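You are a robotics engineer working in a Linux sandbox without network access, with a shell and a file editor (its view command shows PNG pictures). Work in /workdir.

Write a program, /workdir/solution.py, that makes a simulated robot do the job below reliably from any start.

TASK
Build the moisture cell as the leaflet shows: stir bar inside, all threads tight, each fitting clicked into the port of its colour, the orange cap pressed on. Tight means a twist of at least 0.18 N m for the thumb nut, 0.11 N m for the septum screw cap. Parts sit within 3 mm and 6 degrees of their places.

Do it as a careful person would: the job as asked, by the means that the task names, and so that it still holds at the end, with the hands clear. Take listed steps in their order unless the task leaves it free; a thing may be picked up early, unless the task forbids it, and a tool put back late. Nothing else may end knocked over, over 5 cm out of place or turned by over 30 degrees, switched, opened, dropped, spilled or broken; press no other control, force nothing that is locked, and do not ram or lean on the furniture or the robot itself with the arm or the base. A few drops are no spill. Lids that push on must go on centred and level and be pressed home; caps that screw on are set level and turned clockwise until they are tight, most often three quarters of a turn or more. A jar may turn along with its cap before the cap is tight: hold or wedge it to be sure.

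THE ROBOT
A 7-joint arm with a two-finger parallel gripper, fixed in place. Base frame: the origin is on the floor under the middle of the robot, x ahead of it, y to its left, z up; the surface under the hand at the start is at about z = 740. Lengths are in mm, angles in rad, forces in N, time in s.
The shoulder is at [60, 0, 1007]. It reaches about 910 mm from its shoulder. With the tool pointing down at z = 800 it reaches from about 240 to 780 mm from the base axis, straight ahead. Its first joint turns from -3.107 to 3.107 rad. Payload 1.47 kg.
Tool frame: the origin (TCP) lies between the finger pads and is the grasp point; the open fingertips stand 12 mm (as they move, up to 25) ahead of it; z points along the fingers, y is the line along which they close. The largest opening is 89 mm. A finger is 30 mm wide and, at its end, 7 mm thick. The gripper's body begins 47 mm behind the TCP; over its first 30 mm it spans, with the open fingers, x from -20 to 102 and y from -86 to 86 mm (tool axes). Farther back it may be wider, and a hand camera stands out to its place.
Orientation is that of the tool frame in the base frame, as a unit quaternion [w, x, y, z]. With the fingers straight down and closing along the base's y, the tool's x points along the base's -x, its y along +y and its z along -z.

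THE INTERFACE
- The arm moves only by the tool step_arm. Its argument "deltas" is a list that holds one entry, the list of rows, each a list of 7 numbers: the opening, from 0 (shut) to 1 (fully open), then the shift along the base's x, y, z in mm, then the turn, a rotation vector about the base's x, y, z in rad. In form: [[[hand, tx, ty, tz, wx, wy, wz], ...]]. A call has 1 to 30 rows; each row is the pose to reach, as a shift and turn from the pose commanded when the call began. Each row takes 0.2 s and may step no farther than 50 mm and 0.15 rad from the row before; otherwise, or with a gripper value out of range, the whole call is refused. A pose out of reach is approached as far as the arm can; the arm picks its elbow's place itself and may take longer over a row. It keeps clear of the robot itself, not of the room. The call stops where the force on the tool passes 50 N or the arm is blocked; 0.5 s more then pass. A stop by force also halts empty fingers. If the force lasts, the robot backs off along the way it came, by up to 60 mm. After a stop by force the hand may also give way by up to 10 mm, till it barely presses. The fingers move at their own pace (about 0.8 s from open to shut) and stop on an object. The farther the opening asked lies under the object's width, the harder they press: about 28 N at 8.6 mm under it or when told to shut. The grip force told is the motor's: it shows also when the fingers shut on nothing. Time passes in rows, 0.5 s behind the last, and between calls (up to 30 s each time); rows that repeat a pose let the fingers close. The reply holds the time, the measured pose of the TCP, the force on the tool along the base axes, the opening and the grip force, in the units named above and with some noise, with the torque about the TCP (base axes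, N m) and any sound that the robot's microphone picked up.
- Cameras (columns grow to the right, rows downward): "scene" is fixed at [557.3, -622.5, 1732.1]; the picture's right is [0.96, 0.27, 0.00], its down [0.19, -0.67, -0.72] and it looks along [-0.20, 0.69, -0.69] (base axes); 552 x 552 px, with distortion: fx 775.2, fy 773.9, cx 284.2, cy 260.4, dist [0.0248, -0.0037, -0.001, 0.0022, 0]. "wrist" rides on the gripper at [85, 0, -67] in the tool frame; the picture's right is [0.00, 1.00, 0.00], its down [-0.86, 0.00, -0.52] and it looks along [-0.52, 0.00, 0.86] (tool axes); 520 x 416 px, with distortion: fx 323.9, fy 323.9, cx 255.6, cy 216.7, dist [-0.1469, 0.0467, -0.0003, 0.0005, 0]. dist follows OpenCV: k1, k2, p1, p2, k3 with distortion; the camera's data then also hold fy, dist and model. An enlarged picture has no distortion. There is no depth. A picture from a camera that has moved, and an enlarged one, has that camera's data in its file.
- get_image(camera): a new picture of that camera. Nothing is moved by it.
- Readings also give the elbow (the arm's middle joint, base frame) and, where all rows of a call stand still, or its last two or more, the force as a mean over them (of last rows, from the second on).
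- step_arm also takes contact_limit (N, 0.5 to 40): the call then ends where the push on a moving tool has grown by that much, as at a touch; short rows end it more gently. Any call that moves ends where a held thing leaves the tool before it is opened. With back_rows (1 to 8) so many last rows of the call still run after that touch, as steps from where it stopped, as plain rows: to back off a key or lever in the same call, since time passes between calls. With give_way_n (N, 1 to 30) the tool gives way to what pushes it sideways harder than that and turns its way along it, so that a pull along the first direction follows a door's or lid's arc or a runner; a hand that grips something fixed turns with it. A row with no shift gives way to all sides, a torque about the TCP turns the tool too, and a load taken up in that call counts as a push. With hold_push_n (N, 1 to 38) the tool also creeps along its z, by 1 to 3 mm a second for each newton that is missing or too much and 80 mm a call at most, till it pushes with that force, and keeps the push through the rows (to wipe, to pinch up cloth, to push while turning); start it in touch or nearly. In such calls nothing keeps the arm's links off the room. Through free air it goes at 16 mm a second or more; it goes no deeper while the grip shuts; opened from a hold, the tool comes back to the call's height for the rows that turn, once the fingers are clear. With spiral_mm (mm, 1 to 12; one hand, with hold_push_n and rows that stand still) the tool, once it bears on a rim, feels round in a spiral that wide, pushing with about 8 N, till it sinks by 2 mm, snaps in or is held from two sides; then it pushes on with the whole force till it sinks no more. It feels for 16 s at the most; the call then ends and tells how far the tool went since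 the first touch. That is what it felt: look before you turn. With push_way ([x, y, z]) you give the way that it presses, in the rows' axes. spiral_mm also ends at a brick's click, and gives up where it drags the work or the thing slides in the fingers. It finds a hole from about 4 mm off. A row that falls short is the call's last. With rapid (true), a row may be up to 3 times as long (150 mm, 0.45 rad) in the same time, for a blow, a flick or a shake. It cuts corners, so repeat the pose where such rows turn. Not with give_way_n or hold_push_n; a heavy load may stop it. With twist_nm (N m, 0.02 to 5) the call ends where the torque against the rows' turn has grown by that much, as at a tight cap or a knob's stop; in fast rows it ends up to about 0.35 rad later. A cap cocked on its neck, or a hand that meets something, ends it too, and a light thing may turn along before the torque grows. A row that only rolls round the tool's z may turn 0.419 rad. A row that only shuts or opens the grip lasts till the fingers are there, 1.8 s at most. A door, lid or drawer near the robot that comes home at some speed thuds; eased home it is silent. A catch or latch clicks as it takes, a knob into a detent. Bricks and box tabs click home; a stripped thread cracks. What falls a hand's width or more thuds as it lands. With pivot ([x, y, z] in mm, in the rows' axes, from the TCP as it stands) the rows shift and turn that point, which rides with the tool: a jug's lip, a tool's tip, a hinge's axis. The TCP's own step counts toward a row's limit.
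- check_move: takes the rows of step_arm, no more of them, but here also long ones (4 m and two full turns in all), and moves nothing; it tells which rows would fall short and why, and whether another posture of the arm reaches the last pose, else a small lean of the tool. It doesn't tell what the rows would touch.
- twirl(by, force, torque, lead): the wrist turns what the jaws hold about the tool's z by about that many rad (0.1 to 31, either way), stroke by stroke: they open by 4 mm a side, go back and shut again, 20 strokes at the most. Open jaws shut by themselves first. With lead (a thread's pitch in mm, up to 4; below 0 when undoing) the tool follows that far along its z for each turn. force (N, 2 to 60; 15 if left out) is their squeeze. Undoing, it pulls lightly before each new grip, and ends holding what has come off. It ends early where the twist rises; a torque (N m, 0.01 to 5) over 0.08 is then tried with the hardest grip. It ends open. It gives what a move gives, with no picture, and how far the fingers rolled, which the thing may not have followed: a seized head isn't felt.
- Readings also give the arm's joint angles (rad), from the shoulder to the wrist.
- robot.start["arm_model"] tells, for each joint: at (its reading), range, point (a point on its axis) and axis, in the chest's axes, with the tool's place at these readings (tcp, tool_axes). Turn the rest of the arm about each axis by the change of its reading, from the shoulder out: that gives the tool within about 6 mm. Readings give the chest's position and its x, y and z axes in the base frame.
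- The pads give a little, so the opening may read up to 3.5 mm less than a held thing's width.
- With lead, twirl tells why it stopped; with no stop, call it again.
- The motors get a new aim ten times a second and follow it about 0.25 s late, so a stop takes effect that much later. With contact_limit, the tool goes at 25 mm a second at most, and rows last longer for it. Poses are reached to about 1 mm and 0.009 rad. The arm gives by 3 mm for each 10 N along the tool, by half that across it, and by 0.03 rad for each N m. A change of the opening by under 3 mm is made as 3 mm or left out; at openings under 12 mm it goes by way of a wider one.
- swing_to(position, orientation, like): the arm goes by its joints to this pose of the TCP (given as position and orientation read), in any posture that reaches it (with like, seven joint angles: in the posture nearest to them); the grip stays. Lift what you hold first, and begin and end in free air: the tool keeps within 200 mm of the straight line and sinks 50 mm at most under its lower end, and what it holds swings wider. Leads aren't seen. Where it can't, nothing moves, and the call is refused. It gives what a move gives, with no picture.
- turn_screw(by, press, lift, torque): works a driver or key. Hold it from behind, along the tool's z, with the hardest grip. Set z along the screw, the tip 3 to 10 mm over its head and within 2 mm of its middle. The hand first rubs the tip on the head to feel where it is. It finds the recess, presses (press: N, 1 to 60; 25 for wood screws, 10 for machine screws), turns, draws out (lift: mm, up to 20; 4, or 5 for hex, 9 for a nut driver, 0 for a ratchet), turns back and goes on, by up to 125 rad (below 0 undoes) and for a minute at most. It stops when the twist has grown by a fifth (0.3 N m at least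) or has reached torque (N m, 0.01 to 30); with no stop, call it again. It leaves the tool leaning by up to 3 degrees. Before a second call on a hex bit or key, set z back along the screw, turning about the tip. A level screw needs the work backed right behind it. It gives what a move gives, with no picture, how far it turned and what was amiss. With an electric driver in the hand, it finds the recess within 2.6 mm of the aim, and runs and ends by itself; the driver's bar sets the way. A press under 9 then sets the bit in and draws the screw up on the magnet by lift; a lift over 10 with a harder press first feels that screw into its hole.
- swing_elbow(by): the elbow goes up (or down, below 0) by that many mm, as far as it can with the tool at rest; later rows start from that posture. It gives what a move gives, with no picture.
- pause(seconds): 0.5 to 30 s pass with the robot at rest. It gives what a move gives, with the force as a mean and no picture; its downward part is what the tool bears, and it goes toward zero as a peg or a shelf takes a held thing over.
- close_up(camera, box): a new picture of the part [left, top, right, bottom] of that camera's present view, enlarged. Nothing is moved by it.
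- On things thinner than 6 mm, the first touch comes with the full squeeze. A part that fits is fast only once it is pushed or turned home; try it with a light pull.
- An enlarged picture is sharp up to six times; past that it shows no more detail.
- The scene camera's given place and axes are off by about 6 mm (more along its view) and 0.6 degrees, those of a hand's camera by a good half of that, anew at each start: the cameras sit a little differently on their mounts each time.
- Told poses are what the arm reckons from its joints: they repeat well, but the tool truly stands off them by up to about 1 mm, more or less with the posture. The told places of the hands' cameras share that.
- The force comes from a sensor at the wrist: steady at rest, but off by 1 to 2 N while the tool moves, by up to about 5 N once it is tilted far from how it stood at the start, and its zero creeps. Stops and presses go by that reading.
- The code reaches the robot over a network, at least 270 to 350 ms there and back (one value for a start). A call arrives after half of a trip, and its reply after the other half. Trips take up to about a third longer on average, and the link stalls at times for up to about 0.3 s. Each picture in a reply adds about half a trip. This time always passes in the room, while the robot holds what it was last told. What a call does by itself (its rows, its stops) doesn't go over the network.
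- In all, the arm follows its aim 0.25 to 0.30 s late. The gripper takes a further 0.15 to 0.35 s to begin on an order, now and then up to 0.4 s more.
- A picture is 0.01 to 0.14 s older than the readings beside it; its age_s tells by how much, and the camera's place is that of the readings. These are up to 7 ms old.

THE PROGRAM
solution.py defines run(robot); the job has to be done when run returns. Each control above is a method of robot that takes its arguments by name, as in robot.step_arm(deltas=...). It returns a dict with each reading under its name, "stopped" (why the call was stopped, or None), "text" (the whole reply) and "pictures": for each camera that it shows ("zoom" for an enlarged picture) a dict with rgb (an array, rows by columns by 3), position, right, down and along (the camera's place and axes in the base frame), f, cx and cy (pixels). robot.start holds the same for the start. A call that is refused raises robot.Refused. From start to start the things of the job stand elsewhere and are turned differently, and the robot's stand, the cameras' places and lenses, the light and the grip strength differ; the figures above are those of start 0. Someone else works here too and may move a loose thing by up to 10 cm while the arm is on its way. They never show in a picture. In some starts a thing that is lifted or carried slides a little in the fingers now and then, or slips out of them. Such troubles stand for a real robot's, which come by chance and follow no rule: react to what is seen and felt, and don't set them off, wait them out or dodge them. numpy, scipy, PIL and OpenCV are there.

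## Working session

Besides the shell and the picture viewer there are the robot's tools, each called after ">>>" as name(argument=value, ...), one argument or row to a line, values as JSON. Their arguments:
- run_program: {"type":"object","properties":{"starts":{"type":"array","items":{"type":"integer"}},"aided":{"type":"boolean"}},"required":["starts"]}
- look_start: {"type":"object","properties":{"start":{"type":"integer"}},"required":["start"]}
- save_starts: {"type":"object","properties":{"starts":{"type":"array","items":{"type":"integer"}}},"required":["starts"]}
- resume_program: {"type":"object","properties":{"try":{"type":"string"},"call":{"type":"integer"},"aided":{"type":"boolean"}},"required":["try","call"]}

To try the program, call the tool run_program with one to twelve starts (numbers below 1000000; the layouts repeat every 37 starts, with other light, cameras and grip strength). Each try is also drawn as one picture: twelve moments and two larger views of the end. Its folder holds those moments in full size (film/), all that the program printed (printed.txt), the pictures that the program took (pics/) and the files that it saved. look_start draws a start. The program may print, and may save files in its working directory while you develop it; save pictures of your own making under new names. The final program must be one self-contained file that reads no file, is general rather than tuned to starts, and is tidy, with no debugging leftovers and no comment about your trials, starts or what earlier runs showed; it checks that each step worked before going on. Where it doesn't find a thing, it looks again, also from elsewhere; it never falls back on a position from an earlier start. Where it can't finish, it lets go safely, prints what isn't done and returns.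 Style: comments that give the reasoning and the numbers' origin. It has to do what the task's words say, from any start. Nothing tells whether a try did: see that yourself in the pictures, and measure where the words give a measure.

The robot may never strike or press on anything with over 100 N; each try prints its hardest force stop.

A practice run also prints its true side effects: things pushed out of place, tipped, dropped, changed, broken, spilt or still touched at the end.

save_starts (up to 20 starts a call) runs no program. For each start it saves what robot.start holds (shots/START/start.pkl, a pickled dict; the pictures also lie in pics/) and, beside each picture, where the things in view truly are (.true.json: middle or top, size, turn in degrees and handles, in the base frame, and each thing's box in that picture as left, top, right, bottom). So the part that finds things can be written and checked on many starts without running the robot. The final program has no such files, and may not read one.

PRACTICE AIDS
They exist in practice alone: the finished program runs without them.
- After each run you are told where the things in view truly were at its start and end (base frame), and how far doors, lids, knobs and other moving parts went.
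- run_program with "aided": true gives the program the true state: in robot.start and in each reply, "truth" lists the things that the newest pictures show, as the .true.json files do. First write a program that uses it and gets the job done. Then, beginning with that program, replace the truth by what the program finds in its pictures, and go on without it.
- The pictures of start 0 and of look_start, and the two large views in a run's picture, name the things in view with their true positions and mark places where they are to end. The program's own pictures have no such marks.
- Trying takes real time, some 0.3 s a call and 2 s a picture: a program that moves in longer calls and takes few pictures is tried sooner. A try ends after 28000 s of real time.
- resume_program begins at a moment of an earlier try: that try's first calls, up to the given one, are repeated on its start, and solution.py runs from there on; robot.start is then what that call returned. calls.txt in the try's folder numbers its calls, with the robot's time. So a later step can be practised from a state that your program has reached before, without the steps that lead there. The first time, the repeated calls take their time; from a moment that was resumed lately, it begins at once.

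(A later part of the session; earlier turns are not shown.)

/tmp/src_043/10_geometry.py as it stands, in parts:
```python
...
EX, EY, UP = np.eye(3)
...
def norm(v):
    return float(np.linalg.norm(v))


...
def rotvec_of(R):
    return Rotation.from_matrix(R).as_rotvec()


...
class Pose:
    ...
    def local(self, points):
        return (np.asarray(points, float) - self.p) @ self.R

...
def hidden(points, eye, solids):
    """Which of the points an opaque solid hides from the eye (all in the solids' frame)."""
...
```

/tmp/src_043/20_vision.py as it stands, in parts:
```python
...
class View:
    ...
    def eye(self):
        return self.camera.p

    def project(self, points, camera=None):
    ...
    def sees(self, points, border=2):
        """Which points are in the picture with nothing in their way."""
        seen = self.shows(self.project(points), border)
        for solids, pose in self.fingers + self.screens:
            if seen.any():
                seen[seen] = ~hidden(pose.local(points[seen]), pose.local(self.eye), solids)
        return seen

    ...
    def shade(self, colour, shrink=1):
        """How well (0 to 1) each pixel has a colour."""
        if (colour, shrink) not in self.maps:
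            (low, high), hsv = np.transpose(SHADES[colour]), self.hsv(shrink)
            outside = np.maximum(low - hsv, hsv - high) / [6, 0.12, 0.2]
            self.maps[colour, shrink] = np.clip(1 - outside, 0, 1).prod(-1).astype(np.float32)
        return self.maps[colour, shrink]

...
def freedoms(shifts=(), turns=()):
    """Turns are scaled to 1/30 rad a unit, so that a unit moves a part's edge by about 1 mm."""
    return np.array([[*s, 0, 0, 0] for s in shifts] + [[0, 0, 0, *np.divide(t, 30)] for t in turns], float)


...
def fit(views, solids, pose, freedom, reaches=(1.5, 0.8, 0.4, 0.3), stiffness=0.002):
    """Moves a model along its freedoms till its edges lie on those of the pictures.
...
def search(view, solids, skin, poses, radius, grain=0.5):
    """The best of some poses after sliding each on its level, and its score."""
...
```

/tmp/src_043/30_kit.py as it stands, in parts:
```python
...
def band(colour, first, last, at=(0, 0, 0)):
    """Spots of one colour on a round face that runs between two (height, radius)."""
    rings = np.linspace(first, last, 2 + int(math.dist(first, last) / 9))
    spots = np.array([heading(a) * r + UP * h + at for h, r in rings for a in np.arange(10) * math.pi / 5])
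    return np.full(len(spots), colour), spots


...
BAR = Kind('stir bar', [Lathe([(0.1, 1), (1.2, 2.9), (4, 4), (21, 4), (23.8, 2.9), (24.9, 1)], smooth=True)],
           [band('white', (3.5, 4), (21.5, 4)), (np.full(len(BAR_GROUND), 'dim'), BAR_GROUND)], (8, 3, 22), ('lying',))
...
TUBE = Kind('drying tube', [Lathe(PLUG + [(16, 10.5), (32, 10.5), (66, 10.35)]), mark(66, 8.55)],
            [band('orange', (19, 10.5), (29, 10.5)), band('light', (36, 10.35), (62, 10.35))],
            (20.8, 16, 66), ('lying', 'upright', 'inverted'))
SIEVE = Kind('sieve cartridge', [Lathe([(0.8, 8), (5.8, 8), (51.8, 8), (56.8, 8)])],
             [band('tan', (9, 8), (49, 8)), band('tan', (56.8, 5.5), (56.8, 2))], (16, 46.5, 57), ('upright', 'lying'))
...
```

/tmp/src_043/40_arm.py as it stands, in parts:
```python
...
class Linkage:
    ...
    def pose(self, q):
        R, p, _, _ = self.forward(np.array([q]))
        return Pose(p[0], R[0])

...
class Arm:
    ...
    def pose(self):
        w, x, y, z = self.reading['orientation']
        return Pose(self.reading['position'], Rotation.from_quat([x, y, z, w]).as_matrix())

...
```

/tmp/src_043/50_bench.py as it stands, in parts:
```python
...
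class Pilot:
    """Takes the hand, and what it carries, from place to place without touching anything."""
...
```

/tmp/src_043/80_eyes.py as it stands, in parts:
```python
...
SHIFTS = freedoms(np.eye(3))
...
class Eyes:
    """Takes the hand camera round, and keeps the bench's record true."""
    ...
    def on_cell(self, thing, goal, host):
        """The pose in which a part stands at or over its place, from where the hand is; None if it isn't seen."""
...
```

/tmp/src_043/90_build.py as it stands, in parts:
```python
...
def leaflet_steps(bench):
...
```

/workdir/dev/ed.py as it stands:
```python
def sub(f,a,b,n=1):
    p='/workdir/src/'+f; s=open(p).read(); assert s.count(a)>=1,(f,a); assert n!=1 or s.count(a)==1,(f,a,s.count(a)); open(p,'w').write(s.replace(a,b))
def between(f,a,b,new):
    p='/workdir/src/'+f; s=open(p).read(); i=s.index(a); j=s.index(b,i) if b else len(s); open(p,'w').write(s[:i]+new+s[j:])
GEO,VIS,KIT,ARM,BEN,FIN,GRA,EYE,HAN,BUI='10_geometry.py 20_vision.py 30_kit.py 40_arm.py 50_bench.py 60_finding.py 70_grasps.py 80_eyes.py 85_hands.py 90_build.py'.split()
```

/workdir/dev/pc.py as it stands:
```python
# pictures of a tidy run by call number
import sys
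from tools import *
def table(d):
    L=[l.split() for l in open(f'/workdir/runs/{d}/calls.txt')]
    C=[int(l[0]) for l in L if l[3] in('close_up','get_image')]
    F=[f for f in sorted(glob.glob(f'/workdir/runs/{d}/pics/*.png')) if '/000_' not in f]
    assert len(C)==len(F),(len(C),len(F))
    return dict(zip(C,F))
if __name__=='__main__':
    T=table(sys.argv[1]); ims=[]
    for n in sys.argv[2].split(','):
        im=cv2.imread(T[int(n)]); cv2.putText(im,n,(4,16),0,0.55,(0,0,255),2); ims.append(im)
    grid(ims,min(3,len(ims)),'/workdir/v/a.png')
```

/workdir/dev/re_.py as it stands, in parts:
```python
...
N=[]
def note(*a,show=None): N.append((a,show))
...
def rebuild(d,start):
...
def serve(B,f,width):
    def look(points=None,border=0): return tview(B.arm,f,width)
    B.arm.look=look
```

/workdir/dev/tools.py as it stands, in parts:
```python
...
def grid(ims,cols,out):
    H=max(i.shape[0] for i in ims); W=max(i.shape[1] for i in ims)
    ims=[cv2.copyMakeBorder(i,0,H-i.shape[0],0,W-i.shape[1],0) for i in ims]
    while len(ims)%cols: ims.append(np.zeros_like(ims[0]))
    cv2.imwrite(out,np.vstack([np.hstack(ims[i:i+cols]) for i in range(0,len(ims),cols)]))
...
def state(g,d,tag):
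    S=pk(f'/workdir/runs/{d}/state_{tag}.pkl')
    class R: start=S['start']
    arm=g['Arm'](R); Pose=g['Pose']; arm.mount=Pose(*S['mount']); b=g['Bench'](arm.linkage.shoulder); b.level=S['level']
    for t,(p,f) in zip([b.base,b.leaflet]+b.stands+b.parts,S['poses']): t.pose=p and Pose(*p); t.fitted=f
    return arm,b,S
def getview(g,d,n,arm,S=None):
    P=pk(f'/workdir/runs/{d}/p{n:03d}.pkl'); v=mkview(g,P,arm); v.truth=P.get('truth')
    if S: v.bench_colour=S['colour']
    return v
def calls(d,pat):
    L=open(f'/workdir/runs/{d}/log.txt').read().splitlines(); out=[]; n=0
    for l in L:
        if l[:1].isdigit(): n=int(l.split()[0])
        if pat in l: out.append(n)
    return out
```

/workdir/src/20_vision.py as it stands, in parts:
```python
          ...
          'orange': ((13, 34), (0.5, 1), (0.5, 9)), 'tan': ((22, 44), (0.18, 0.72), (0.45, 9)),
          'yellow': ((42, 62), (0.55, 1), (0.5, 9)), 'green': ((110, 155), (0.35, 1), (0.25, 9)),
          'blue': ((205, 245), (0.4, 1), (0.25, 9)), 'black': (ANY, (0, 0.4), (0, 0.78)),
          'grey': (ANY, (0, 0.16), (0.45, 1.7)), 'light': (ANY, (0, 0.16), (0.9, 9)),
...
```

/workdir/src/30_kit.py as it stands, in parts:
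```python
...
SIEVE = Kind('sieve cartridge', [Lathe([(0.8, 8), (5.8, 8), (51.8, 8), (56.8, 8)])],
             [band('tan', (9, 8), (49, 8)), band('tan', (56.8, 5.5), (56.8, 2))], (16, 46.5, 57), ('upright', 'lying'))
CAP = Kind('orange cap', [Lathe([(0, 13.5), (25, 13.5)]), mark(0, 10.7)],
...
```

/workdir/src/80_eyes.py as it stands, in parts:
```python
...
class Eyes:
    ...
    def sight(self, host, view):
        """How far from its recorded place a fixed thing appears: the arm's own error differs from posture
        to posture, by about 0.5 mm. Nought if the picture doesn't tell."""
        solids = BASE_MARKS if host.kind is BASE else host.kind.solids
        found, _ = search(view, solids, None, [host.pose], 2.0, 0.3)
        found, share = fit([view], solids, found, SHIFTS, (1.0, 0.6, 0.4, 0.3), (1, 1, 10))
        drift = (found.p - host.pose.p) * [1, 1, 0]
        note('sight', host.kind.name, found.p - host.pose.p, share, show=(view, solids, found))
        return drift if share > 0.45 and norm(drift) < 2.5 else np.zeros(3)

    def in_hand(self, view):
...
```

```bash
cd /workdir; cat src/85_hands.py; cat runs/043_start336/printed.txt
```

```text
# ---------------------------------------------------------------- handling

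class Hands:
    """Takes parts up, brings them to their places, and presses and screws them home."""

    def __init__(self, eyes):
        self.eyes, self.pilot, self.arm, self.bench = eyes, eyes.pilot, eyes.arm, eyes.bench
        self.hold, self.origin = None, None  # how the carried part is held, and the approach that took it
        self.plain = False  # whether the carried part showed plainly in the fingers when it was taken
        self.doubted = set()  # the parts that were once let go again because they looked wrong in the fingers

    @property
    def load(self):
        """The pose of the carried part."""
        return self.arm.pose * self.pilot.seat

    @property
    def holding(self):
        """The pads give by up to 3.5 mm; empty fingers go on to the opening asked, 8 mm or more under the width."""
        return self.arm.width > self.hold.width - 4.5

    def check_hold(self):
        if not self.holding:
            raise Trouble(f'the {self.pilot.carried.kind.name} slipped out of the fingers')

    def feel_down(self, distance, limit=4.0, stride=5.0):
        """Sinks till it has gone so far or the push has grown by the limit; gives how much was left to go."""
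        end = self.arm.pose.p[2] - distance
        self.arm.shift(-UP * distance, stride=stride, contact_limit=limit)
        return self.arm.pose.p[2] - end

    def push(self, force, point, home):
        """Pushes down through a point, harder and harder, till it clicks, the tool has sunk to the height
        `home` or the force is reached; then takes the load off. Side forces would jam a plug, so each step
        also undoes those that it feels."""
        arm = self.arm
        for _ in range(16):
            if arm.clicked or arm.pose.p[2] < home or arm.wrench[2] > force - 1.5:
                break
            arm.bear(min(max(arm.wrench[2], 0) + 6, force), point)
        note('pushed', arm.pose.p[2] - home, arm.wrench, arm.clicked)
        arm.bear(0, point)

    def feel_round(self):
        """Finds an opening on whose rim the carried part has caught."""
        self.arm.rows(np.zeros((2, 6)), hold_push_n=8, spiral_mm=3, push_way=[0, 0, -1])
        self.arm.bear(0, self.load.p)

    def take(self, thing, hold, taking):
        """Grasps a part after a close look at it. If it has moved, records that and tells so with False."""
        arm, pilot = self.arm, self.pilot
        thing.pose = taking.pose
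        pilot.set_jaws(taking.opening)
        tool, points = thing.pose * hold.tool, thing.pose(husk(thing.kind))
        above = tool.shifted(UP * pilot.headroom(tool, 10))
        lookouts = [above.shifted(-tool.axis * back) for back in (30, 15, 0)]
        postures, awkward = arm.linkage.inverse(lookouts, taking.posture)
        k = next((k for k in (0, 1) if awkward[k] < np.inf and pilot.gap(lookouts[k], postures[k]) > 8), 2)
        hidden_from_lookout = self.eyes.covered(lookouts[k], points, (thing,)) > 0.4
        if hidden_from_lookout:
            next(self.eyes.stations(points, 215, (thing,), 0.1), None)
        else:
            pilot.travel(lookouts[k], taking.posture)
        pose = self.eyes.inspect(thing)
        if pose is None:
            self.eyes.find_again(thing)
            return False
        moved = np.linalg.norm(pose(husk(thing.kind)) - points, axis=1).max()
        thing.pose, tool, site = pose, pose * hold.tool, source(pilot, thing, pose, taking.tight)
        if moved > 4 or (moved > 1.2 and np.isinf(site.tightness([tool], taking.opening)[0])):
            return False
        if hidden_from_lookout:
            pilot.travel(lookouts[k], taking.posture)
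        self.origin = Approach(pose, taking.posture, taking.opening)
        self.close_on(thing, hold, tool, above.p[2] - tool.p[2])
        # The part can have been moved since the close look, and yet have come between the fingers.
        _, share = self.eyes.in_hand(self.eyes.close_up(self.load(husk(thing.kind)), 12, ()))
        self.plain = share > 0.45 and thing.kind is not BAR
        if share < 0.35 and thing not in self.doubted:
            self.doubted.add(thing)
            self.let_go(taking.opening, pose)
            return False
        return True

    def close_on(self, thing, hold, tool, height):
        """Comes down from a height to a tool pose, and shuts the fingers on the part there."""
        arm, tip = self.arm, UP * tips_ahead(hold.width)
        arm.move(tool.shifted(UP * height))
        arm.settle(tool.shifted(UP * height), tip, 0.7)
        left = self.feel_down(arm.pose.p[2] - tool.p[2])
        if left > 2.5:
            raise self.missed(thing, tool, 'met something on their way to')
        arm.settle(tool.shifted(UP * max(left, 0)), tip, 0.7)
        arm.grip(max(hold.width - 10, 0) if hold.width > 22 else 0)
        if not -4.5 < arm.width - hold.width < 2:
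            arm.grip(self.origin.opening)
            raise self.missed(thing, tool, 'did not close on')
        # Shutting has drawn the part into the middle between the pads.
        seat = arm.pose.inverse() * thing.pose
        anchor = hold.tool(tip)
        self.pilot.carried, self.pilot.seat, self.hold = thing, seat.shifted(-EY * seat(anchor)[1]), hold
        thing.pose = None

    def missed(self, thing, tool, how):
        """The trouble of a grasp that failed. The part may lie otherwise than recorded, so it is studied afresh."""
        self.pilot.blocked.append(tool)
        self.eyes.lost[thing] = thing.middle
        return Trouble(f'the fingers {how} the {thing.kind.name}')

    def carry(self, placing, height, host=None):
        """Carries the part to a height over the pose that an approach gives, and looks how it sits in the
        fingers. Gives that pose as the same picture has it, so that the camera's errors cancel."""
        pilot, kind = self.pilot, self.pilot.carried.kind
        tool = (placing.pose * pilot.seat.inverse()).shifted(UP * height)
        pilot.travel(tool, placing.posture)
        self.check_hold()
        view = self.eyes.close_up(np.vstack([self.load(husk(kind)), placing.pose(husk(kind))]), 15, (host,))
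        seat, share = self.eyes.in_hand(view)
        if share > 0.45:
            # A swing of under 0.025 rad is within the fit's scatter.
            swung = norm(rotvec_of(seat.R @ pilot.seat.R.T)) > 0.025 or kind is LID
            pilot.seat = seat if swung else pilot.seat.shifted(seat(kind.middle) - pilot.seat(kind.middle))
            if kind is RING:
                # Levelling a ring whose far side has tipped would lean the inner fingertip onto the glass's rim.
                pads = UP * (tips_ahead(self.hold.width) - 4)
                pilot.seat = pilot.seat.turned(shortest_turn(pilot.seat.axis, pilot.seat.axis * [1, 0, 1]), pads)
        elif share < 0.3 and self.plain and pilot.carried not in self.doubted:
            self.doubted.add(pilot.carried)
            self.lay_aside()
            raise Trouble(f'the {kind.name} has swung round in the fingers')
        if host is None or kind is LID:  # the lid hides the studs
            return placing.pose
        view.screens.append((kind.solids, self.load))
        return placing.pose.shifted(self.eyes.sight(host, view))

    def aim(self, goal, height, point=(0, 0, 0)):
        """Brings a point of the carried part exactly over its goal; tells whether nothing was in the way."""
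        tool = goal.shifted(UP * height) * self.pilot.seat.inverse()
        if self.arm.move(tool, 5, contact_limit=7):
            return False
        self.arm.settle(tool, self.pilot.seat(point), 0.3)
        self.arm.tare()
        return True

    def left(self, goal):
        """How far the carried part still stands over its goal."""
        self.check_hold()
        return self.load.p[2] - goal.p[2]

    def let_go(self, opening, pose):
        """Opens the fingers on a part that then rests in a pose, and rises clear of it."""
        arm, pilot, thing = self.arm, self.pilot, self.pilot.carried
        arm.grip(opening)
        if thing.kind is RING and leans(pose):
            # It topples onto the inner finger, which has to be drawn out of it.
            arm.shift(-arm.pose.axis * 80, stride=5, contact_limit=6)
        for left in reversed(range(3)):
            pilot.carried, thing.pose = None, pose
            arm.shift(UP * 12, stride=2.5)  # rubber rides up with a pad at a quick start
            self.rise()
            if thing.kind is not RING or not self.clinging(thing):
                return
            if left:
                self.peel_off(pose)
        arm.grip(0)
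        raise Trouble(f'the {thing.kind.name} clings to a finger')

    def clinging(self, thing):
        """Whether a part that was let go has come up with one of the pads; then it counts as carried again."""
        pilot, seat, aside = self.pilot, self.pilot.seat, (self.arm.width - self.hold.width) / 2
        view = self.eyes.close_up(self.load(husk(thing.kind)), 15, (thing,))
        for side in (1, -1, 0):
            pilot.carried, pilot.seat = thing, seat.shifted(EY * side * aside)
            pilot.seat, share = self.eyes.in_hand(view)
            if share > 0.5:
                thing.pose = None
                return True
        pilot.carried = None
        return False

    def peel_off(self, pose):
        """Lays a clinging part down in a pose and leans the hand, which draws the pad's corners off it in turn."""
        arm = self.arm
        self.aim(upright(pose.p, self.load.yaw), 12)
        self.feel_down(12, stride=2.5)
        # The pad's lower corner, 14 mm from its middle, stays at its height.
        leaning = [arm.pose.turned(turn(arm.pose.R[:, 1] * lean), arm.pose(UP * tips_ahead(arm.width))).shifted(UP * 5)
                   for lean in (0.4, -0.4)]
        self.pilot.carried = None
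        arm.move(max(leaning, key=lambda tool: self.pilot.gap(tool.shifted(UP * 10))), 1.5, contact_limit=4)

    def rise(self):
        self.pilot.rise(max(30, self.pilot.headroom(self.arm.pose, 24)))

    def set_down(self, placing):
        """Sets the carried part on the bench, or back into the stand that it came from."""
        points = placing.pose(husk(self.pilot.carried.kind))
        entry = next((lift for lift in range(0, 80, 4) if self.bench.room(points + UP * lift, 0) > 0), 0)
        self.carry(placing, entry + 25)
        self.aim(placing.pose, entry + 6)
        self.feel_down(entry + 9, stride=2.5)
        self.let_go(placing.opening, placing.pose)

    def lay_aside(self):
        """Lowers a part that hangs in the fingers in some unknown way till it touches the open bench, and lets go."""
        arm, thing = self.arm, self.pilot.carried
        reach, tips = 2 * thing.kind.size, tips_ahead(self.hold.width)
        if self.pilot.go_to_any([tool_down(spot + UP * (tips + reach), arm.pose.yaw + spin)
                                 for spot in free_spots(self.pilot, self.eyes.finder, thing) for spin in SPINS[::6]]):
            self.feel_down(arm.pose.p[2] - tips - self.bench.level - 2, stride=2.5)
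            self.eyes.lost[thing] = arm.pose.p
            arm.grip(self.origin.opening)
            self.pilot.carried = None
            arm.shift(UP * (reach + 30), stride=10)

    def shove(self, thing, tool, posture, shift):
        """Slides a part over the bench with the shut fingers, which come down behind it at a tool pose."""
        arm = self.arm
        self.pilot.set_jaws(0)
        above = tool.shifted(UP * self.pilot.headroom(tool, 10))
        self.pilot.travel(above, posture)
        arm.settle(above, UP * tips_ahead(0), 0.7)
        self.pilot.blocked.append(tool)  # should the part stay where it is, the next try is another one
        if self.feel_down(arm.pose.p[2] - tool.p[2]) < 2.5:
            start = arm.pose.p
            arm.shift(shift + unit(shift) * 4, stride=5, contact_limit=6)
            arm.shift(-unit(shift) * 3)
            self.eyes.lost[thing], thing.pose = thing.middle + arm.pose.p - start, None
        self.rise()

    def press(self, thing, pose):
        """Presses a part home from above with the shut fingertips: harder than the pads' friction would allow."""
        arm, kind = self.arm, thing.kind
        site = Site(self.pilot, kind, pose, (thing,), (0,))
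        tips = UP * (kind.height + tips_ahead(0))
        holds = [Hold(tool_down(tips + EX * aside, 0), 0, 0) for aside in (0, 4, -4, 7, -7)]
        hold, coming = next(((hold, coming) for hold in holds if (coming := site.approach(hold)).pose), (None, None))
        if hold is None:
            raise Trouble(f'there is no room to press on the {kind.name}')
        self.pilot.set_jaws(0)
        above = (coming.pose * hold.tool).shifted(UP * 16)
        self.pilot.travel(above, coming.posture)
        arm.settle(above, UP * tips_ahead(0), 0.7)
        arm.tare()
        self.feel_down(19, stride=2.5)
        # The stiffest push fits take 45 N, and the robot stops itself at 50.
        self.push(45, pose(UP * kind.height), above.p[2] - 19)
        self.rise()

    def twirl(self, angle, lead, torque):
        """Turns a threaded part clockwise; gives how far, and whether the twist rose to the torque."""
        reply = self.arm.call('twirl', by=angle, force=15, torque=torque, lead=lead)
        self.arm.opening = self.arm.width + 0.3
        return abs(reply['fingers rolled']), 'torque asked' in (reply['stopped'] or '')
Trying again: the sieve cartridge is not home and stands 4 mm over its seat.
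Trying again: the sieve cartridge was not found.
Trying again: the sieve cartridge was not found.
Trying again: the sieve cartridge was not found.
Trying again: the sieve cartridge was not found.
Trying again: the sieve cartridge was not found.
Stopped: the sieve cartridge was not found. Not done: sieve cartridge, orange cap, dosing tip, electrode, port stopper, drain tube.
```

```bash
cd /workdir/runs; grep -h -B1 "on cell sieve\|on cell orange" 03[56]_start*/log.txt | grep -v "^--" | cut -c1-170 | head -120; ls 036_start296 | grep -v "^p[0-9]" | tr '\n' ' '
```

```text
# sight drying tube [-0.48 -0.01  0.01] 0.78
# on cell sieve cartridge [0.04 0.02 0.54] [0.58 0.26 0.24 0.18 0.04]
# sight drying tube [-0.33  0.03 -0.01] 0.87
# on cell orange cap [-0.02 -0.02 -0.12] [0.69 0.69 0.29 0.21 0.1 ]
# sight drying tube [ 0.46  0.25 -0.01] 0.66
# on cell sieve cartridge [ 0.01 -0.01  0.08] [0.63 0.28 0.24 0.16 0.05]
# sight drying tube [ 1.44 -0.33  0.01] 0.77
# on cell orange cap [ 0.01 -0.01 -1.03] [0.64 0.64 0.28 0.19 0.13]
# sight drying tube [0.26 1.19 0.  ] 0.8
# on cell sieve cartridge [0.02 0.07 1.49] [0.69 0.7  0.22 0.2  0.11]
# sight drying tube [ 0.07  1.02 -0.  ] 0.77
# on cell orange cap [-0.01 -0.03 -0.54] [0.67 0.67 0.54 0.15 0.15]
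# sight drying tube [-0.81  1.05  0.03] 0.67
# on cell sieve cartridge [ 0.    0.01 -0.83] [0.62 0.2  0.2  0.15 0.04]
# sight drying tube [-0.09  0.64 -0.01] 0.9
# on cell orange cap [ 0.01  0.01 -0.3 ] [0.71 0.71 0.32 0.2  0.16]
# sight drying tube [ 0.34  0.33 -0.01] 0.69
# on cell sieve cartridge [-0.   -0.    0.75] [0.59 0.59 0.2  0.17 0.06]
# sight drying tube [0.75 1.13 0.  ] 0.65
# on cell orange cap [0.01 0.   0.54] [0.49 0.5  0.16 0.17 0.08]
# sight drying tube [ 0.23  0.36 -0.  ] 0.75
# on cell sieve cartridge [0.02 0.06 1.22] [0.74 0.74 0.28 0.22 0.1 ]
# sight drying tube [0.48 0.11 0.01] 0.69
# on cell orange cap [0.03 0.06 0.02] [0.68 0.68 0.34 0.23 0.16]
# sight drying tube [ 0.16  0.53 -0.02] 0.75
# on cell sieve cartridge [-0.   -0.01  1.24] [0.6  0.6  0.24 0.17 0.07]
# sight drying tube [-0.19 -0.66 -0.01] 0.77
# on cell orange cap [ 0.01 -0.    0.1 ] [0.67 0.61 0.25 0.19 0.06]
# sight drying tube [ 0.52 -0.89  0.03] 0.8
# on cell sieve cartridge [-0.   -0.01 -1.03] [0.64 0.29 0.22 0.23 0.06]
# sight drying tube [ 0.01 -0.16  0.01] 0.82
# on cell orange cap [ 0.01  0.   -0.09] [0.69 0.68 0.31 0.21 0.19]
# sight drying tube [ 0.56  0.34 -0.  ] 0.72
# on cell sieve cartridge [0.03 0.03 0.51] [0.69 0.25 0.21 0.19 0.08]
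# sight drying tube [ 0.61  0.33 -0.  ] 0.61
# on cell orange cap [ 0.02  0.02 -0.36] [0.72 0.71 0.31 0.19 0.15]
# sight drying tube [-0.23  0.91 -0.02] 0.57
# on cell sieve cartridge [ 0.01 -0.    0.14] [0.6  0.26 0.19 0.08 0.02]
# sight drying tube [-0.73  1.37 -0.  ] 0.64
# on cell sieve cartridge [0.   0.05 0.43] [0.66 0.24 0.2  0.11 0.04]
# sight drying tube [-0.41  0.74  0.01] 0.61
# on cell sieve cartridge [0.   0.05 0.37] [0.66 0.24 0.2  0.1  0.03]
# sight drying tube [-1.27 -0.18  0.  ] 0.61
# on cell orange cap [ 0.01 -0.02  0.19] [0.68 0.68 0.52 0.3  0.25]
# sight drying tube [0.39 0.85 0.01] 0.68
# on cell sieve cartridge [-0.02 -0.02  1.37] [0.63 0.63 0.22 0.16 0.09]
# sight drying tube [-0.21  0.48  0.  ] 0.73
# on cell orange cap [ 0.01  0.01 -0.14] [0.69 0.69 0.67 0.24 0.17]
# sight drying tube [-0.66  1.41 -0.  ] 0.68
# on cell sieve cartridge [-0.    0.07  0.85] [0.69 0.69 0.26 0.2  0.07]
# sight drying tube [0.66 0.6  0.  ] 0.94
# on cell orange cap [0.01 0.04 0.09] [0.67 0.67 0.67 0.28 0.14]
# sight drying tube [-0.54  0.53  0.01] 0.58
# on cell sieve cartridge [ 0.01  0.03 -0.8 ] [0.6  0.21 0.22 0.15 0.03]
# sight drying tube [-0.03  0.64  0.  ] 0.73
# on cell orange cap [ 0.   -0.01 -0.01] [0.62 0.62 0.4  0.3  0.21]
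# sight drying tube [0.27 1.47 0.01] 0.6
# on cell sieve cartridge [0.   0.01 1.05] [0.7  0.7  0.2  0.19 0.08]
# sight drying tube [1.04 0.36 0.01] 0.6
# on cell sieve cartridge [ 0.01  0.01 -0.27] [0.63 0.15 0.15 0.07 0.01]
# sight drying tube [ 0.14  0.58 -0.01] 0.59
# on cell sieve cartridge [ 0.    0.01 -0.1 ] [0.6  0.23 0.18 0.09 0.01]
# sight drying tube [ 1.16  0.36 -0.01] 0.72
# on cell orange cap [ 0.05 -0.02 -0.04] [0.69 0.69 0.22 0.21 0.15]
# sight drying tube [ 1.35 -0.56 -0.03] 0.56
# on cell sieve cartridge [-0.01  0.02  0.73] [0.63 0.63 0.19 0.09 0.02]
# sight drying tube [ 0.09 -0.23 -0.01] 0.67
# on cell orange cap [-0.03 -0.04 -0.47] [0.73 0.73 0.32 0.21 0.2 ]
# sight drying tube [1.09 0.26 0.  ] 0.65
# on cell sieve cartridge [ 0.01 -0.02  1.4 ] [0.65 0.66 0.25 0.2  0.14]
# sight drying tube [0.74 0.24 0.  ] 0.72
# on cell orange cap [-0.01  0.01  0.18] [0.67 0.67 0.33 0.24 0.16]
# sight drying tube [-0.19 -0.07  0.  ] 0.59
# on cell sieve cartridge [ 0.05 -0.01 -0.28] [0.6  0.23 0.23 0.15 0.06]
# sight drying tube [-0.65  0.15  0.01] 0.78
# on cell orange cap [ 0.   -0.01 -0.51] [0.6  0.6  0.21 0.21 0.14]
# sight drying tube [0.56 0.93 0.01] 0.68
# on cell sieve cartridge [0.   0.01 0.03] [0.41 0.17 0.1  0.05 0.01]
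# sight drying tube [-0.12 -0.17 -0.  ] 0.79
# on cell orange cap [ 0.01  0.05 -0.5 ] [0.67 0.67 0.6  0.21 0.16]
# sight drying tube [-0.01  0.92  0.01] 0.66
# on cell sieve cartridge [-0.04  0.06  1.16] [0.7  0.69 0.23 0.23 0.07]
# sight drying tube [0.43 0.82 0.  ] 0.75
# on cell orange cap [-0.02  0.03 -0.24] [0.67 0.67 0.3  0.22 0.16]
# sight drying tube [-0.12  1.01 -0.01] 0.69
# on cell sieve cartridge [0.05 0.02 0.84] [0.58 0.58 0.23 0.18 0.06]
# sight drying tube [0.04 0.2  0.01] 0.79
# on cell orange cap [ 0.01  0.02 -0.19] [0.65 0.65 0.33 0.21 0.18]
# sight drying tube [ 1.15  0.59 -0.  ] 0.65
# on cell sieve cartridge [0.01 0.02 1.03] [0.57 0.57 0.24 0.16 0.07]
# sight drying tube [0.68 0.3  0.01] 0.6
# on cell orange cap [ 0.03  0.04 -0.57] [0.68 0.67 0.29 0.21 0.18]
# sight drying tube [ 0.57 -0.01  0.01] 0.75
# on cell sieve cartridge [ 0.03 -0.03  0.26] [0.52 0.26 0.27 0.17 0.08]
# sight drying tube [ 0.51  0.32 -0.01] 0.82
# on cell orange cap [-0.04  0.03 -0.29] [0.65 0.65 0.33 0.27 0.2 ]
# sight drying tube [0.05 0.51 0.02] 0.73
# on cell sieve cartridge [0.07 0.04 1.95] [0.63 0.63 0.21 0.18 0.1 ]
# sight drying tube [0.75 0.47 0.01] 0.75
# on cell orange cap [-0.01 -0.   -0.33] [0.64 0.64 0.26 0.18 0.11]
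# sight drying tube [-0.33 -0.11  0.01] 0.65
# on cell sieve cartridge [0.01 0.02 1.68] [0.67 0.67 0.21 0.18 0.1 ]
# sight drying tube [-0.05  0.01  0.01] 0.72
# on cell orange cap [0.02 0.03 1.  ] [0.63 0.63 0.64 0.3  0.19]
calls.txt film film.png log.txt o029.png o033.png o039.png o046.png o050.png o054.png o059.png o068.png o073.png o077.png o083.png o091.png o092.png o096.png o101.png o106.png o115.png o120.png o125.png o130.png o141.png o145.png o149.png o154.png o164.png o166.png o170.png o174.png o179.png o188.png o191.png o197.png o202.png o211.png o214.png o218.png o224.png o244.png o248.png o253.png o258.png o264.png o268.png o273.png o279.png o307.png o310.png o316.png o320.png o338.png o341.png o344.png o349.png o354.png o371.png o376.png o380.png o383.png o392.png o396.png o402.png o421.png o425.png o432.png o437.png o456.png pics printed.txt solution.py state_00.pkl state_01.pkl state_02.pkl state_03.pkl state_04.pkl state_05.pkl state_06.pkl state_07.pkl state_08.pkl state_09.pkl state_10.pkl state_11.pkl state_12.pkl state_13.pkl state_14.pkl state_15.pkl 
```

```bash
cd /workdir/runs; grep -h "sight drying" 03[56]_start*/log.txt | cut -c1-120 | head -120; ls 043_start336 043_start315; cat 043_start315/printed.txt
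```

```text
# sight drying tube [ 0.    0.34 -0.01] 0.59
# sight drying tube [-0.48 -0.01  0.01] 0.78
# sight drying tube [0. 0. 0.] 0.0
# sight drying tube [-0.33  0.03 -0.01] 0.87
# sight drying tube [0.44 0.11 0.02] 0.65
# sight drying tube [ 0.46  0.25 -0.01] 0.66
# sight drying tube [0.21 0.51 0.01] 0.59
# sight drying tube [ 1.44 -0.33  0.01] 0.77
# sight drying tube [1.07 0.87 0.02] 0.66
# sight drying tube [0.26 1.19 0.  ] 0.8
# sight drying tube [0.83 0.67 0.01] 0.73
# sight drying tube [ 0.07  1.02 -0.  ] 0.77
# sight drying tube [-0.41  0.95 -0.01] 0.73
# sight drying tube [-0.81  1.05  0.03] 0.67
# sight drying tube [0. 0. 0.] 0.0
# sight drying tube [-0.09  0.64 -0.01] 0.9
# sight drying tube [ 0.46  1.3  -0.02] 0.61
# sight drying tube [ 0.34  0.33 -0.01] 0.69
# sight drying tube [0.67 0.34 0.03] 0.6
# sight drying tube [0.75 1.13 0.  ] 0.65
# sight drying tube [0.38 0.4  0.01] 0.65
# sight drying tube [ 0.23  0.36 -0.  ] 0.75
# sight drying tube [ 0.56  0.24 -0.  ] 0.64
# sight drying tube [0.48 0.11 0.01] 0.69
# sight drying tube [0.99 1.12 0.  ] 0.64
# sight drying tube [ 0.16  0.53 -0.02] 0.75
# sight drying tube [ 0.1  -0.48 -0.01] 0.62
# sight drying tube [-0.19 -0.66 -0.01] 0.77
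# sight drying tube [ 0.42 -0.82  0.01] 0.77
# sight drying tube [ 0.52 -0.89  0.03] 0.8
# sight drying tube [ 0.57 -0.65  0.03] 0.6
# sight drying tube [ 0.01 -0.16  0.01] 0.82
# sight drying tube [0.04 0.58 0.01] 0.58
# sight drying tube [ 0.56  0.34 -0.  ] 0.72
# sight drying tube [0.61 0.77 0.01] 0.51
# sight drying tube [ 0.61  0.33 -0.  ] 0.61
# sight drying tube [-0.55  1.03  0.02] 0.67
# sight drying tube [-0.23  0.91 -0.02] 0.57
# sight drying tube [-0.73  1.37 -0.  ] 0.64
# sight drying tube [-0.41  0.74  0.01] 0.61
# sight drying tube [-0.29  0.89  0.  ] 0.4
# sight drying tube [-1.27 -0.18  0.  ] 0.61
# sight drying tube [ 0.35  0.56 -0.01] 0.64
# sight drying tube [0.39 0.85 0.01] 0.68
# sight drying tube [ 0.38  0.68 -0.  ] 0.64
# sight drying tube [-0.21  0.48  0.  ] 0.73
# sight drying tube [0.59 1.06 0.01] 0.72
# sight drying tube [-0.66  1.41 -0.  ] 0.68
# sight drying tube [0.37 1.07 0.02] 0.61
# sight drying tube [0.66 0.6  0.  ] 0.94
# sight drying tube [ 0.16  0.76 -0.  ] 0.65
# sight drying tube [-0.54  0.53  0.01] 0.58
# sight drying tube [ 0.11  1.16 -0.01] 0.52
# sight drying tube [-0.03  0.64  0.  ] 0.73
# sight drying tube [ 0.66  0.41 -0.02] 0.55
# sight drying tube [0.27 1.47 0.01] 0.6
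# sight drying tube [1.04 0.36 0.01] 0.6
# sight drying tube [ 0.14  0.58 -0.01] 0.59
# sight drying tube [0.08 0.1  0.  ] 0.78
# sight drying tube [ 1.16  0.36 -0.01] 0.72
# sight drying tube [ 0.91 -0.83 -0.  ] 0.69
# sight drying tube [ 1.35 -0.56 -0.03] 0.56
# sight drying tube [ 1.22 -0.6   0.01] 0.68
# sight drying tube [ 0.09 -0.23 -0.01] 0.67
# sight drying tube [1.09 0.44 0.02] 0.61
# sight drying tube [1.09 0.26 0.  ] 0.65
# sight drying tube [ 0.99 -0.05  0.01] 0.58
# sight drying tube [0.74 0.24 0.  ] 0.72
# sight drying tube [0.03 0.06 0.01] 0.59
# sight drying tube [-0.19 -0.07  0.  ] 0.59
# sight drying tube [0.35 0.25 0.01] 0.51
# sight drying tube [-0.65  0.15  0.01] 0.78
# sight drying tube [1.53 0.06 0.02] 0.5
# sight drying tube [0.56 0.93 0.01] 0.68
# sight drying tube [0.64 1.58 0.01] 0.59
# sight drying tube [-0.12 -0.17 -0.  ] 0.79
# sight drying tube [-0.58  1.07 -0.01] 0.55
# sight drying tube [-0.01  0.92  0.01] 0.66
# sight drying tube [0.34 0.89 0.01] 0.52
# sight drying tube [0.43 0.82 0.  ] 0.75
# sight drying tube [ 0.02  0.3  -0.01] 0.62
# sight drying tube [-0.12  1.01 -0.01] 0.69
# sight drying tube [0.09 0.6  0.01] 0.66
# sight drying tube [0.04 0.2  0.01] 0.79
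# sight drying tube [ 1.11 -0.45 -0.01] 0.55
# sight drying tube [ 1.15  0.59 -0.  ] 0.65
# sight drying tube [1.74 0.48 0.  ] 0.51
# sight drying tube [1.47 0.2  0.02] 0.54
# sight drying tube [0.68 0.3  0.01] 0.6
# sight drying tube [ 0.58 -0.02  0.01] 0.62
# sight drying tube [ 0.57 -0.01  0.01] 0.75
# sight drying tube [0.25 0.35 0.02] 0.63
# sight drying tube [ 0.51  0.32 -0.01] 0.82
# sight drying tube [ 0.19  2.27 -0.01] 0.59
# sight drying tube [0.05 0.51 0.02] 0.73
# sight drying tube [0.38 1.28 0.01] 0.53
# sight drying tube [0.75 0.47 0.01] 0.75
# sight drying tube [-0.92  0.27  0.  ] 0.5
# sight drying tube [-0.33 -0.11  0.01] 0.65
# sight drying tube [-0.46  0.28  0.02] 0.57
# sight drying tube [-0.05  0.01  0.01] 0.72
043_start315:
calls.txt
film
film.png
pics
printed.txt
solution.py

043_start336:
calls.txt
film
film.png
pics
printed.txt
solution.py
The moisture cell is built.
```

```bash
cd /workdir/dev; cat > t83.py <<'E'
from re_ import *
B,T,wide=rebuild('043_start336',336)
for s in B.to_do[:10]: s.thing.pose=s.goal
st=B.to_do[9]; ims=[]
for n in (392,394,397):
    serve(B,T[n],26); N.clear(); p=B.eyes.on_cell(st.thing,st.goal,st.host)
    for a,show in N: print(n,a)
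    v,so,po=N[-1][1]
    hsv=v.hsv(1); cols,sp=SIEVE.skin; seen=v.sees(po(sp))&~hidden(sp,po.local(v.eye),SIEVE.solids)
    px=np.round(v.project(po(sp[seen]))).astype(int)
    print(np.c_[sp[seen][:,2],hsv[px[:,1],px[:,0]],v.rgb[px[:,1],px[:,0]],v.shade('tan')[px[:,1],px[:,0]]])
    ims.append(v.rgb[...,::-1].astype(np.uint8))
grid(ims,3,'/workdir/v/a.png')
E
python t83.py
```

```text
agreement 0.7831845235643298 [479.77 409.45 740.41] [216.39 210.51 196.8 ]
392 ('sight', 'drying tube', array([0.33, 1.62, 0.01]), 0.4883274435997009)
392 ('on cell', 'sieve cartridge', array([-0.01,  0.05,  1.57]), array([0.2 , 0.21, 0.08, 0.05, 0.04]))
[[ 49.    65.45   0.23   1.2  255.   255.   183.     0.  ]
 [ 49.    62.83   0.25   1.19 255.   251.   175.     0.  ]
 [ 49.    33.77   0.43   1.11 240.   189.   125.     1.  ]
 [ 49.    33.73   0.45   0.93 201.   157.   100.     1.  ]
 [ 49.   215.8    0.05   1.23 255.   254.   245.     0.  ]
 [ 56.8   34.79   0.39   1.08 234.   190.   129.     1.  ]
 [ 56.8   43.91   0.33   1.18 255.   227.   156.     1.  ]
 [ 56.8   43.62   0.32   1.17 253.   224.   155.     1.  ]
 [ 56.8   49.15   0.29   1.18 255.   236.   165.     0.14]
 [ 56.8   46.37   0.3    1.18 255.   231.   162.     0.6 ]
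 [ 56.8   63.78   0.23   1.19 254.   251.   180.     0.  ]
 [ 56.8   49.89   0.29   1.18 255.   236.   165.     0.02]
 [ 56.8   43.37   0.33   1.18 255.   226.   155.     1.  ]
 [ 56.8   51.71   0.28   1.17 253.   237.   165.     0.  ]
 [ 56.8   45.64   0.32   1.18 255.   230.   159.     0.73]
 [ 56.8   34.75   0.38   1.11 240.   196.   135.     1.  ]
 [ 56.8   41.01   0.34   1.18 255.   222.   154.     1.  ]
 [ 56.8   43.26   0.33   1.18 255.   225.   156.     1.  ]
 [ 56.8   46.46   0.31   1.18 255.   231.   160.     0.59]
 [ 56.8   48.41   0.3    1.17 253.   232.   160.     0.26]
 [ 56.8   47.19   0.3    1.18 255.   232.   162.     0.47]
 [ 56.8   45.39   0.31   1.18 255.   229.   159.     0.77]
 [ 56.8   42.61   0.33   1.17 254.   223.   155.     1.  ]
 [ 56.8   38.74   0.36   1.18 255.   217.   149.     1.  ]
 [ 56.8   34.98   0.38   1.13 245.   200.   137.     1.  ]]
394 ('sight', 'drying tube', array([ 0.53,  1.52, -0.02]), 0.497181236743927)
394 ('on cell', 'sieve cartridge', array([0.  , 0.  , 4.98]), array([0.01, 0.  , 0.01, 0.  , 0.  ]))
[[ 41.    40.36   0.36   1.18 255.   219.   148.     1.  ]
 [ 41.    35.87   0.39   1.16 251.   206.   140.     1.  ]
 [ 41.    40.46   0.35   1.15 252.   216.   149.     1.  ]
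 [ 41.    36.92   0.32   1.13 242.   205.   148.     1.  ]
 [ 41.   222.51   0.09   1.29 255.   255.   255.     0.  ]
 [ 49.   223.72   0.09   1.29 255.   255.   255.     0.  ]
 [ 49.   223.69   0.09   1.3  254.   254.   255.     0.  ]
 [ 49.   223.62   0.09   1.3  255.   255.   255.     0.  ]
 [ 49.   222.68   0.09   1.29 255.   255.   255.     0.  ]
 [ 49.   223.17   0.09   1.3  255.   255.   255.     0.  ]
 [ 56.8   -3.53   0.03   0.4   86.    81.    76.     0.  ]
 [ 56.8  -13.23   0.13   0.09  18.    15.    15.     0.  ]
 [ 56.8   55.59   0.22   1.18 255.   246.   182.     0.  ]
 [ 56.8   66.93   0.21   1.21 255.   254.   188.     0.  ]
 [ 56.8   68.01   0.19   1.21 255.   254.   192.     0.  ]
 [ 56.8   64.75   0.2    1.19 254.   251.   187.     0.  ]
 [ 56.8   72.3    0.15   1.21 253.   254.   203.     0.  ]
 [ 56.8   57.73   0.18   1.15 250.   240.   183.     0.  ]
 [ 56.8  245.74   0.04   0.91 189.   182.   176.     0.  ]
 [ 56.8  -10.62   0.03   0.42  92.    86.    81.     0.  ]
 [ 56.8   47.28   0.28   1.18 255.   233.   167.     0.45]
 [ 56.8   51.26   0.25   1.18 255.   238.   173.     0.  ]
 [ 56.8   59.45   0.21   1.17 254.   247.   182.     0.  ]
 [ 56.8   61.25   0.21   1.18 255.   249.   185.     0.  ]
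 [ 56.8   47.68   0.26   1.18 254.   233.   170.     0.39]
 [ 56.8   43.94   0.29   1.17 253.   227.   163.     1.  ]
 [ 56.8   54.85   0.23   1.18 254.   242.   177.     0.  ]
 [ 56.8   63.65   0.21   1.19 255.   251.   187.     0.  ]
 [ 56.8   68.71   0.18   1.21 255.   255.   195.     0.  ]
 [ 56.8   57.64   0.22   1.18 254.   245.   180.     0.  ]]
397 ('sight', 'drying tube', array([ 0.42,  2.51, -0.01]), 0.4831971228122711)
397 ('on cell', 'sieve cartridge', array([0.05, 0.  , 3.75]), array([0.2 , 0.48, 0.11, 0.08, 0.06]))
[[ 49.    34.75   0.46   0.8  172.   135.    85.     1.  ]
 [ 49.    33.02   0.27   1.   212.   179.   136.     1.  ]
 [ 49.    34.73   0.32   1.11 240.   201.   146.     1.  ]
 [ 49.    33.51   0.48   0.88 190.   145.    89.     1.  ]
 [ 49.    32.94   0.46   0.73 158.   122.    78.     1.  ]
 [ 56.8   36.35   0.35   1.15 248.   209.   148.     1.  ]
 [ 56.8   44.98   0.3    1.18 255.   229.   162.     0.84]
 [ 56.8   42.91   0.31   1.18 255.   226.   160.     1.  ]
 [ 56.8   45.41   0.3    1.18 255.   230.   163.     0.76]
 [ 56.8   44.91   0.29   1.18 255.   230.   165.     0.85]
 [ 56.8   52.68   0.25   1.18 255.   240.   174.     0.  ]
 [ 56.8   42.72   0.31   1.17 254.   225.   159.     1.  ]
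 [ 56.8   41.14   0.32   1.18 255.   224.   157.     1.  ]
 [ 56.8   41.02   0.32   1.16 255.   223.   159.     1.  ]
 [ 56.8   42.96   0.29   1.16 255.   230.   168.     1.  ]
 [ 56.8   36.05   0.35   1.14 246.   206.   145.     1.  ]
 [ 56.8   38.35   0.34   1.17 254.   217.   153.     1.  ]
 [ 56.8   41.71   0.32   1.18 255.   224.   158.     1.  ]
 [ 56.8   39.29   0.33   1.17 254.   218.   154.     1.  ]
 [ 56.8   42.69   0.31   1.18 255.   226.   160.     1.  ]
 [ 56.8   42.12   0.31   1.18 255.   225.   159.     1.  ]
 [ 56.8   43.51   0.3    1.18 255.   228.   162.     1.  ]
 [ 56.8   44.57   0.29   1.18 255.   230.   164.     0.91]
 [ 56.8   38.82   0.33   1.18 255.   220.   157.     1.  ]
 [ 56.8   37.74   0.34   1.17 253.   215.   151.     1.  ]]
```

View /workdir/v/a.png

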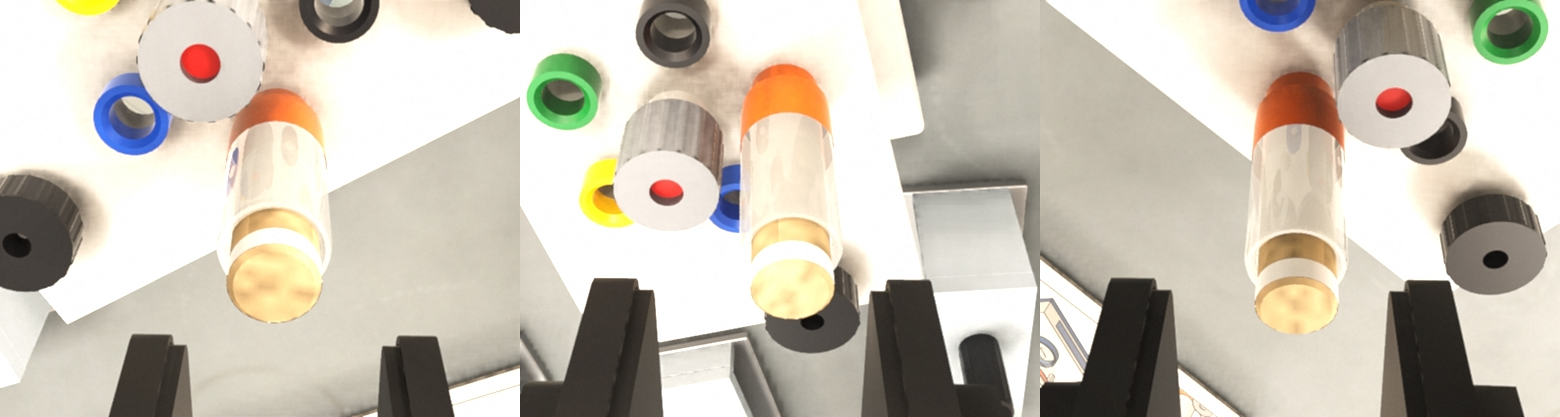

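```bash
cd /workdir/dev; cat > t84.py <<'E'
from re_ import *
import tools
def cases():
    for d in sorted(glob.glob('/workdir/runs/03[56]_start*')):
        d=os.path.basename(d)
        for k,pat in ((9,'# on cell sieve'),(10,'# on cell orange')):
            if not os.path.exists(f'/workdir/runs/{d}/state_{k:02d}.pkl'): continue
            arm,b,S=state(globals(),d,'%02d'%k); E=Eyes(Pilot(arm,b)); E.bench_colour=S['colour']; steps=leaflet_steps(b); st=steps[k]
            for s in steps[:k+1]:
                if s.thing.kind is not BAR: s.thing.pose=s.goal
            for n in calls(d,pat):
                arm.look=lambda *a:getview(globals(),d,n,arm,S)
                yield d,n,E,st
    B,T,wide=rebuild('043_start336',336)
    for s in B.to_do[:10]: s.thing.pose=s.goal
    for n in (392,394,397):
        serve(B,T[n],26); yield '336',n,B.eyes,B.to_do[9]
if __name__=='__main__':
    H={}
    for d,n,E,st in cases():
        N.clear(); p=E.on_cell(st.thing,st.goal,st.host)
        s,o=N[0][0],N[-1][0]
        H.setdefault(st.thing.kind.name,[]).append(o[2][2])
        print(d,n,st.thing.kind.name[:6],'sight',s[2],'%.2f'%s[3],'off',o[2],o[3])
    for k,h in H.items(): print(k,'mean %.2f sd %.2f min %.2f max %.2f'%(np.mean(h),np.std(h),min(h),max(h)))
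E
python t84.py | tail -8
```

```text
036_start307 291 sieve  sight [-0.33 -0.11  0.01] 0.65 off [0.01 0.02 1.68] [0.67 0.67 0.21 0.18 0.1 ]
036_start307 324 orange sight [-0.05  0.01  0.01] 0.72 off [0.02 0.03 1.  ] [0.63 0.63 0.64 0.3  0.19]
agreement 0.7831845235643298 [479.77 409.45 740.41] [216.39 210.51 196.8 ]
336 392 sieve  sight [0.33 1.62 0.01] 0.49 off [-0.01  0.05  1.57] [0.2  0.21 0.08 0.05 0.04]
336 394 sieve  sight [ 0.53  1.52 -0.02] 0.50 off [0.   0.   4.98] [0.01 0.   0.01 0.   0.  ]
336 397 sieve  sight [ 0.42  2.51 -0.01] 0.48 off [0.05 0.   3.75] [0.2  0.48 0.11 0.08 0.06]
sieve cartridge mean 0.84 sd 1.20 min -1.03 max 4.98
orange cap mean -0.15 sd 0.40 min -1.03 max 1.00
```

```bash
cd /workdir/dev; cat > _e.py <<'E'
from ed import *
sub(VIS,"""          'yellow': ((42, 62), (0.55, 1), (0.5, 9)), 'green': ((110, 155), (0.35, 1), (0.25, 9)),
""","""          'sand': ((22, 66), (0.17, 0.6), (0.45, 9)),  # tan, or tan in a glare that clips its red
          'yellow': ((42, 62), (0.55, 1), (0.5, 9)), 'green': ((110, 155), (0.35, 1), (0.25, 9)),
""")
sub(KIT,"band('tan', (56.8, 5.5), (56.8, 2))]","band('sand', (56.8, 5.5), (56.8, 2))]")
sub(EYE,"""        found, _ = search(view, solids, None, [host.pose], 2.0, 0.3)
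        found, share = fit([view], solids, found, SHIFTS, (1.0, 0.6, 0.4, 0.3), (1, 1, 10))
        drift = (found.p - host.pose.p) * [1, 1, 0]
        note('sight', host.kind.name, found.p - host.pose.p, share, show=(view, solids, found))
        return drift if share > 0.45 and norm(drift) < 2.5 else np.zeros(3)
""","""        slender = host.kind is TUBE
        found, _ = search(view, solids, None, [host.pose], 3.0 if slender else 2.0, 0.3)
        lean = float(os.environ.get('LEAN',30)) if slender else 1e6
        found, share = fit([view], solids, found, freedoms(np.eye(3), [EX, EY]), (1.0, 0.6, 0.4, 0.3), (1, 1, 10, lean, lean))
        mouth = UP * host.kind.height * slender
        drift = (found(mouth) - host.pose(mouth)) * [1, 1, 0]
        note('sight', host.kind.name, drift, share, rotvec_of(found.R @ host.pose.R.T), show=(view, solids, found))
        return drift if share > 0.45 and norm(drift) < (4 if slender else 2.5) else np.zeros(3)
""")
E
python _e.py; for L in 1e6 30 3; do echo LEAN $L; LEAN=$L python t84.py > /tmp/t84_$L.txt & done; wait; for L in 1e6 30 3; do tail -5 /tmp/t84_$L.txt; done
```

```text
LEAN 1e6
LEAN 30
LEAN 3
336 392 sieve  sight [0.33 1.62 0.  ] 0.49 off [-0.01  0.05  1.57] [0.45 0.46 0.18 0.1  0.05]
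336 394 sieve  sight [ 0.53  1.52 -0.  ] 0.50 off [0.01 0.   0.01] [0.24 0.08 0.09 0.02 0.01]
336 397 sieve  sight [ 0.45  2.69 -0.  ] 0.49 off [ 0.02 -0.    1.05] [0.57 0.25 0.15 0.07 0.01]
sieve cartridge mean 0.59 sd 0.76 min -1.03 max 1.95
orange cap mean -0.15 sd 0.40 min -1.03 max 1.00
336 392 sieve  sight [0.34 1.64 0.  ] 0.51 off [-0.01  0.05  1.56] [0.46 0.46 0.18 0.11 0.05]
336 394 sieve  sight [ 0.55  1.53 -0.  ] 0.53 off [ 0.01  0.   -0.01] [0.24 0.08 0.1  0.02 0.01]
336 397 sieve  sight [ 0.45  2.65 -0.  ] 0.49 off [ 0.02 -0.    1.1 ] [0.57 0.57 0.15 0.07 0.01]
sieve cartridge mean 0.58 sd 0.77 min -1.08 max 1.91
orange cap mean -0.15 sd 0.37 min -1.03 max 0.75
336 392 sieve  sight [0.39 1.75 0.  ] 0.59 off [-0.01  0.03  1.44] [0.45 0.45 0.17 0.09 0.04]
336 394 sieve  sight [ 0.7   1.62 -0.  ] 0.60 off [ 0.02  0.01 -0.06] [0.29 0.08 0.11 0.03 0.01]
336 397 sieve  sight [ 0.58  2.5  -0.  ] 0.53 off [-0.   -0.    1.24] [0.58 0.58 0.16 0.08 0.01]
sieve cartridge mean 0.56 sd 0.72 min -1.19 max 1.73
orange cap mean -0.08 sd 0.39 min -0.97 max 1.06
```

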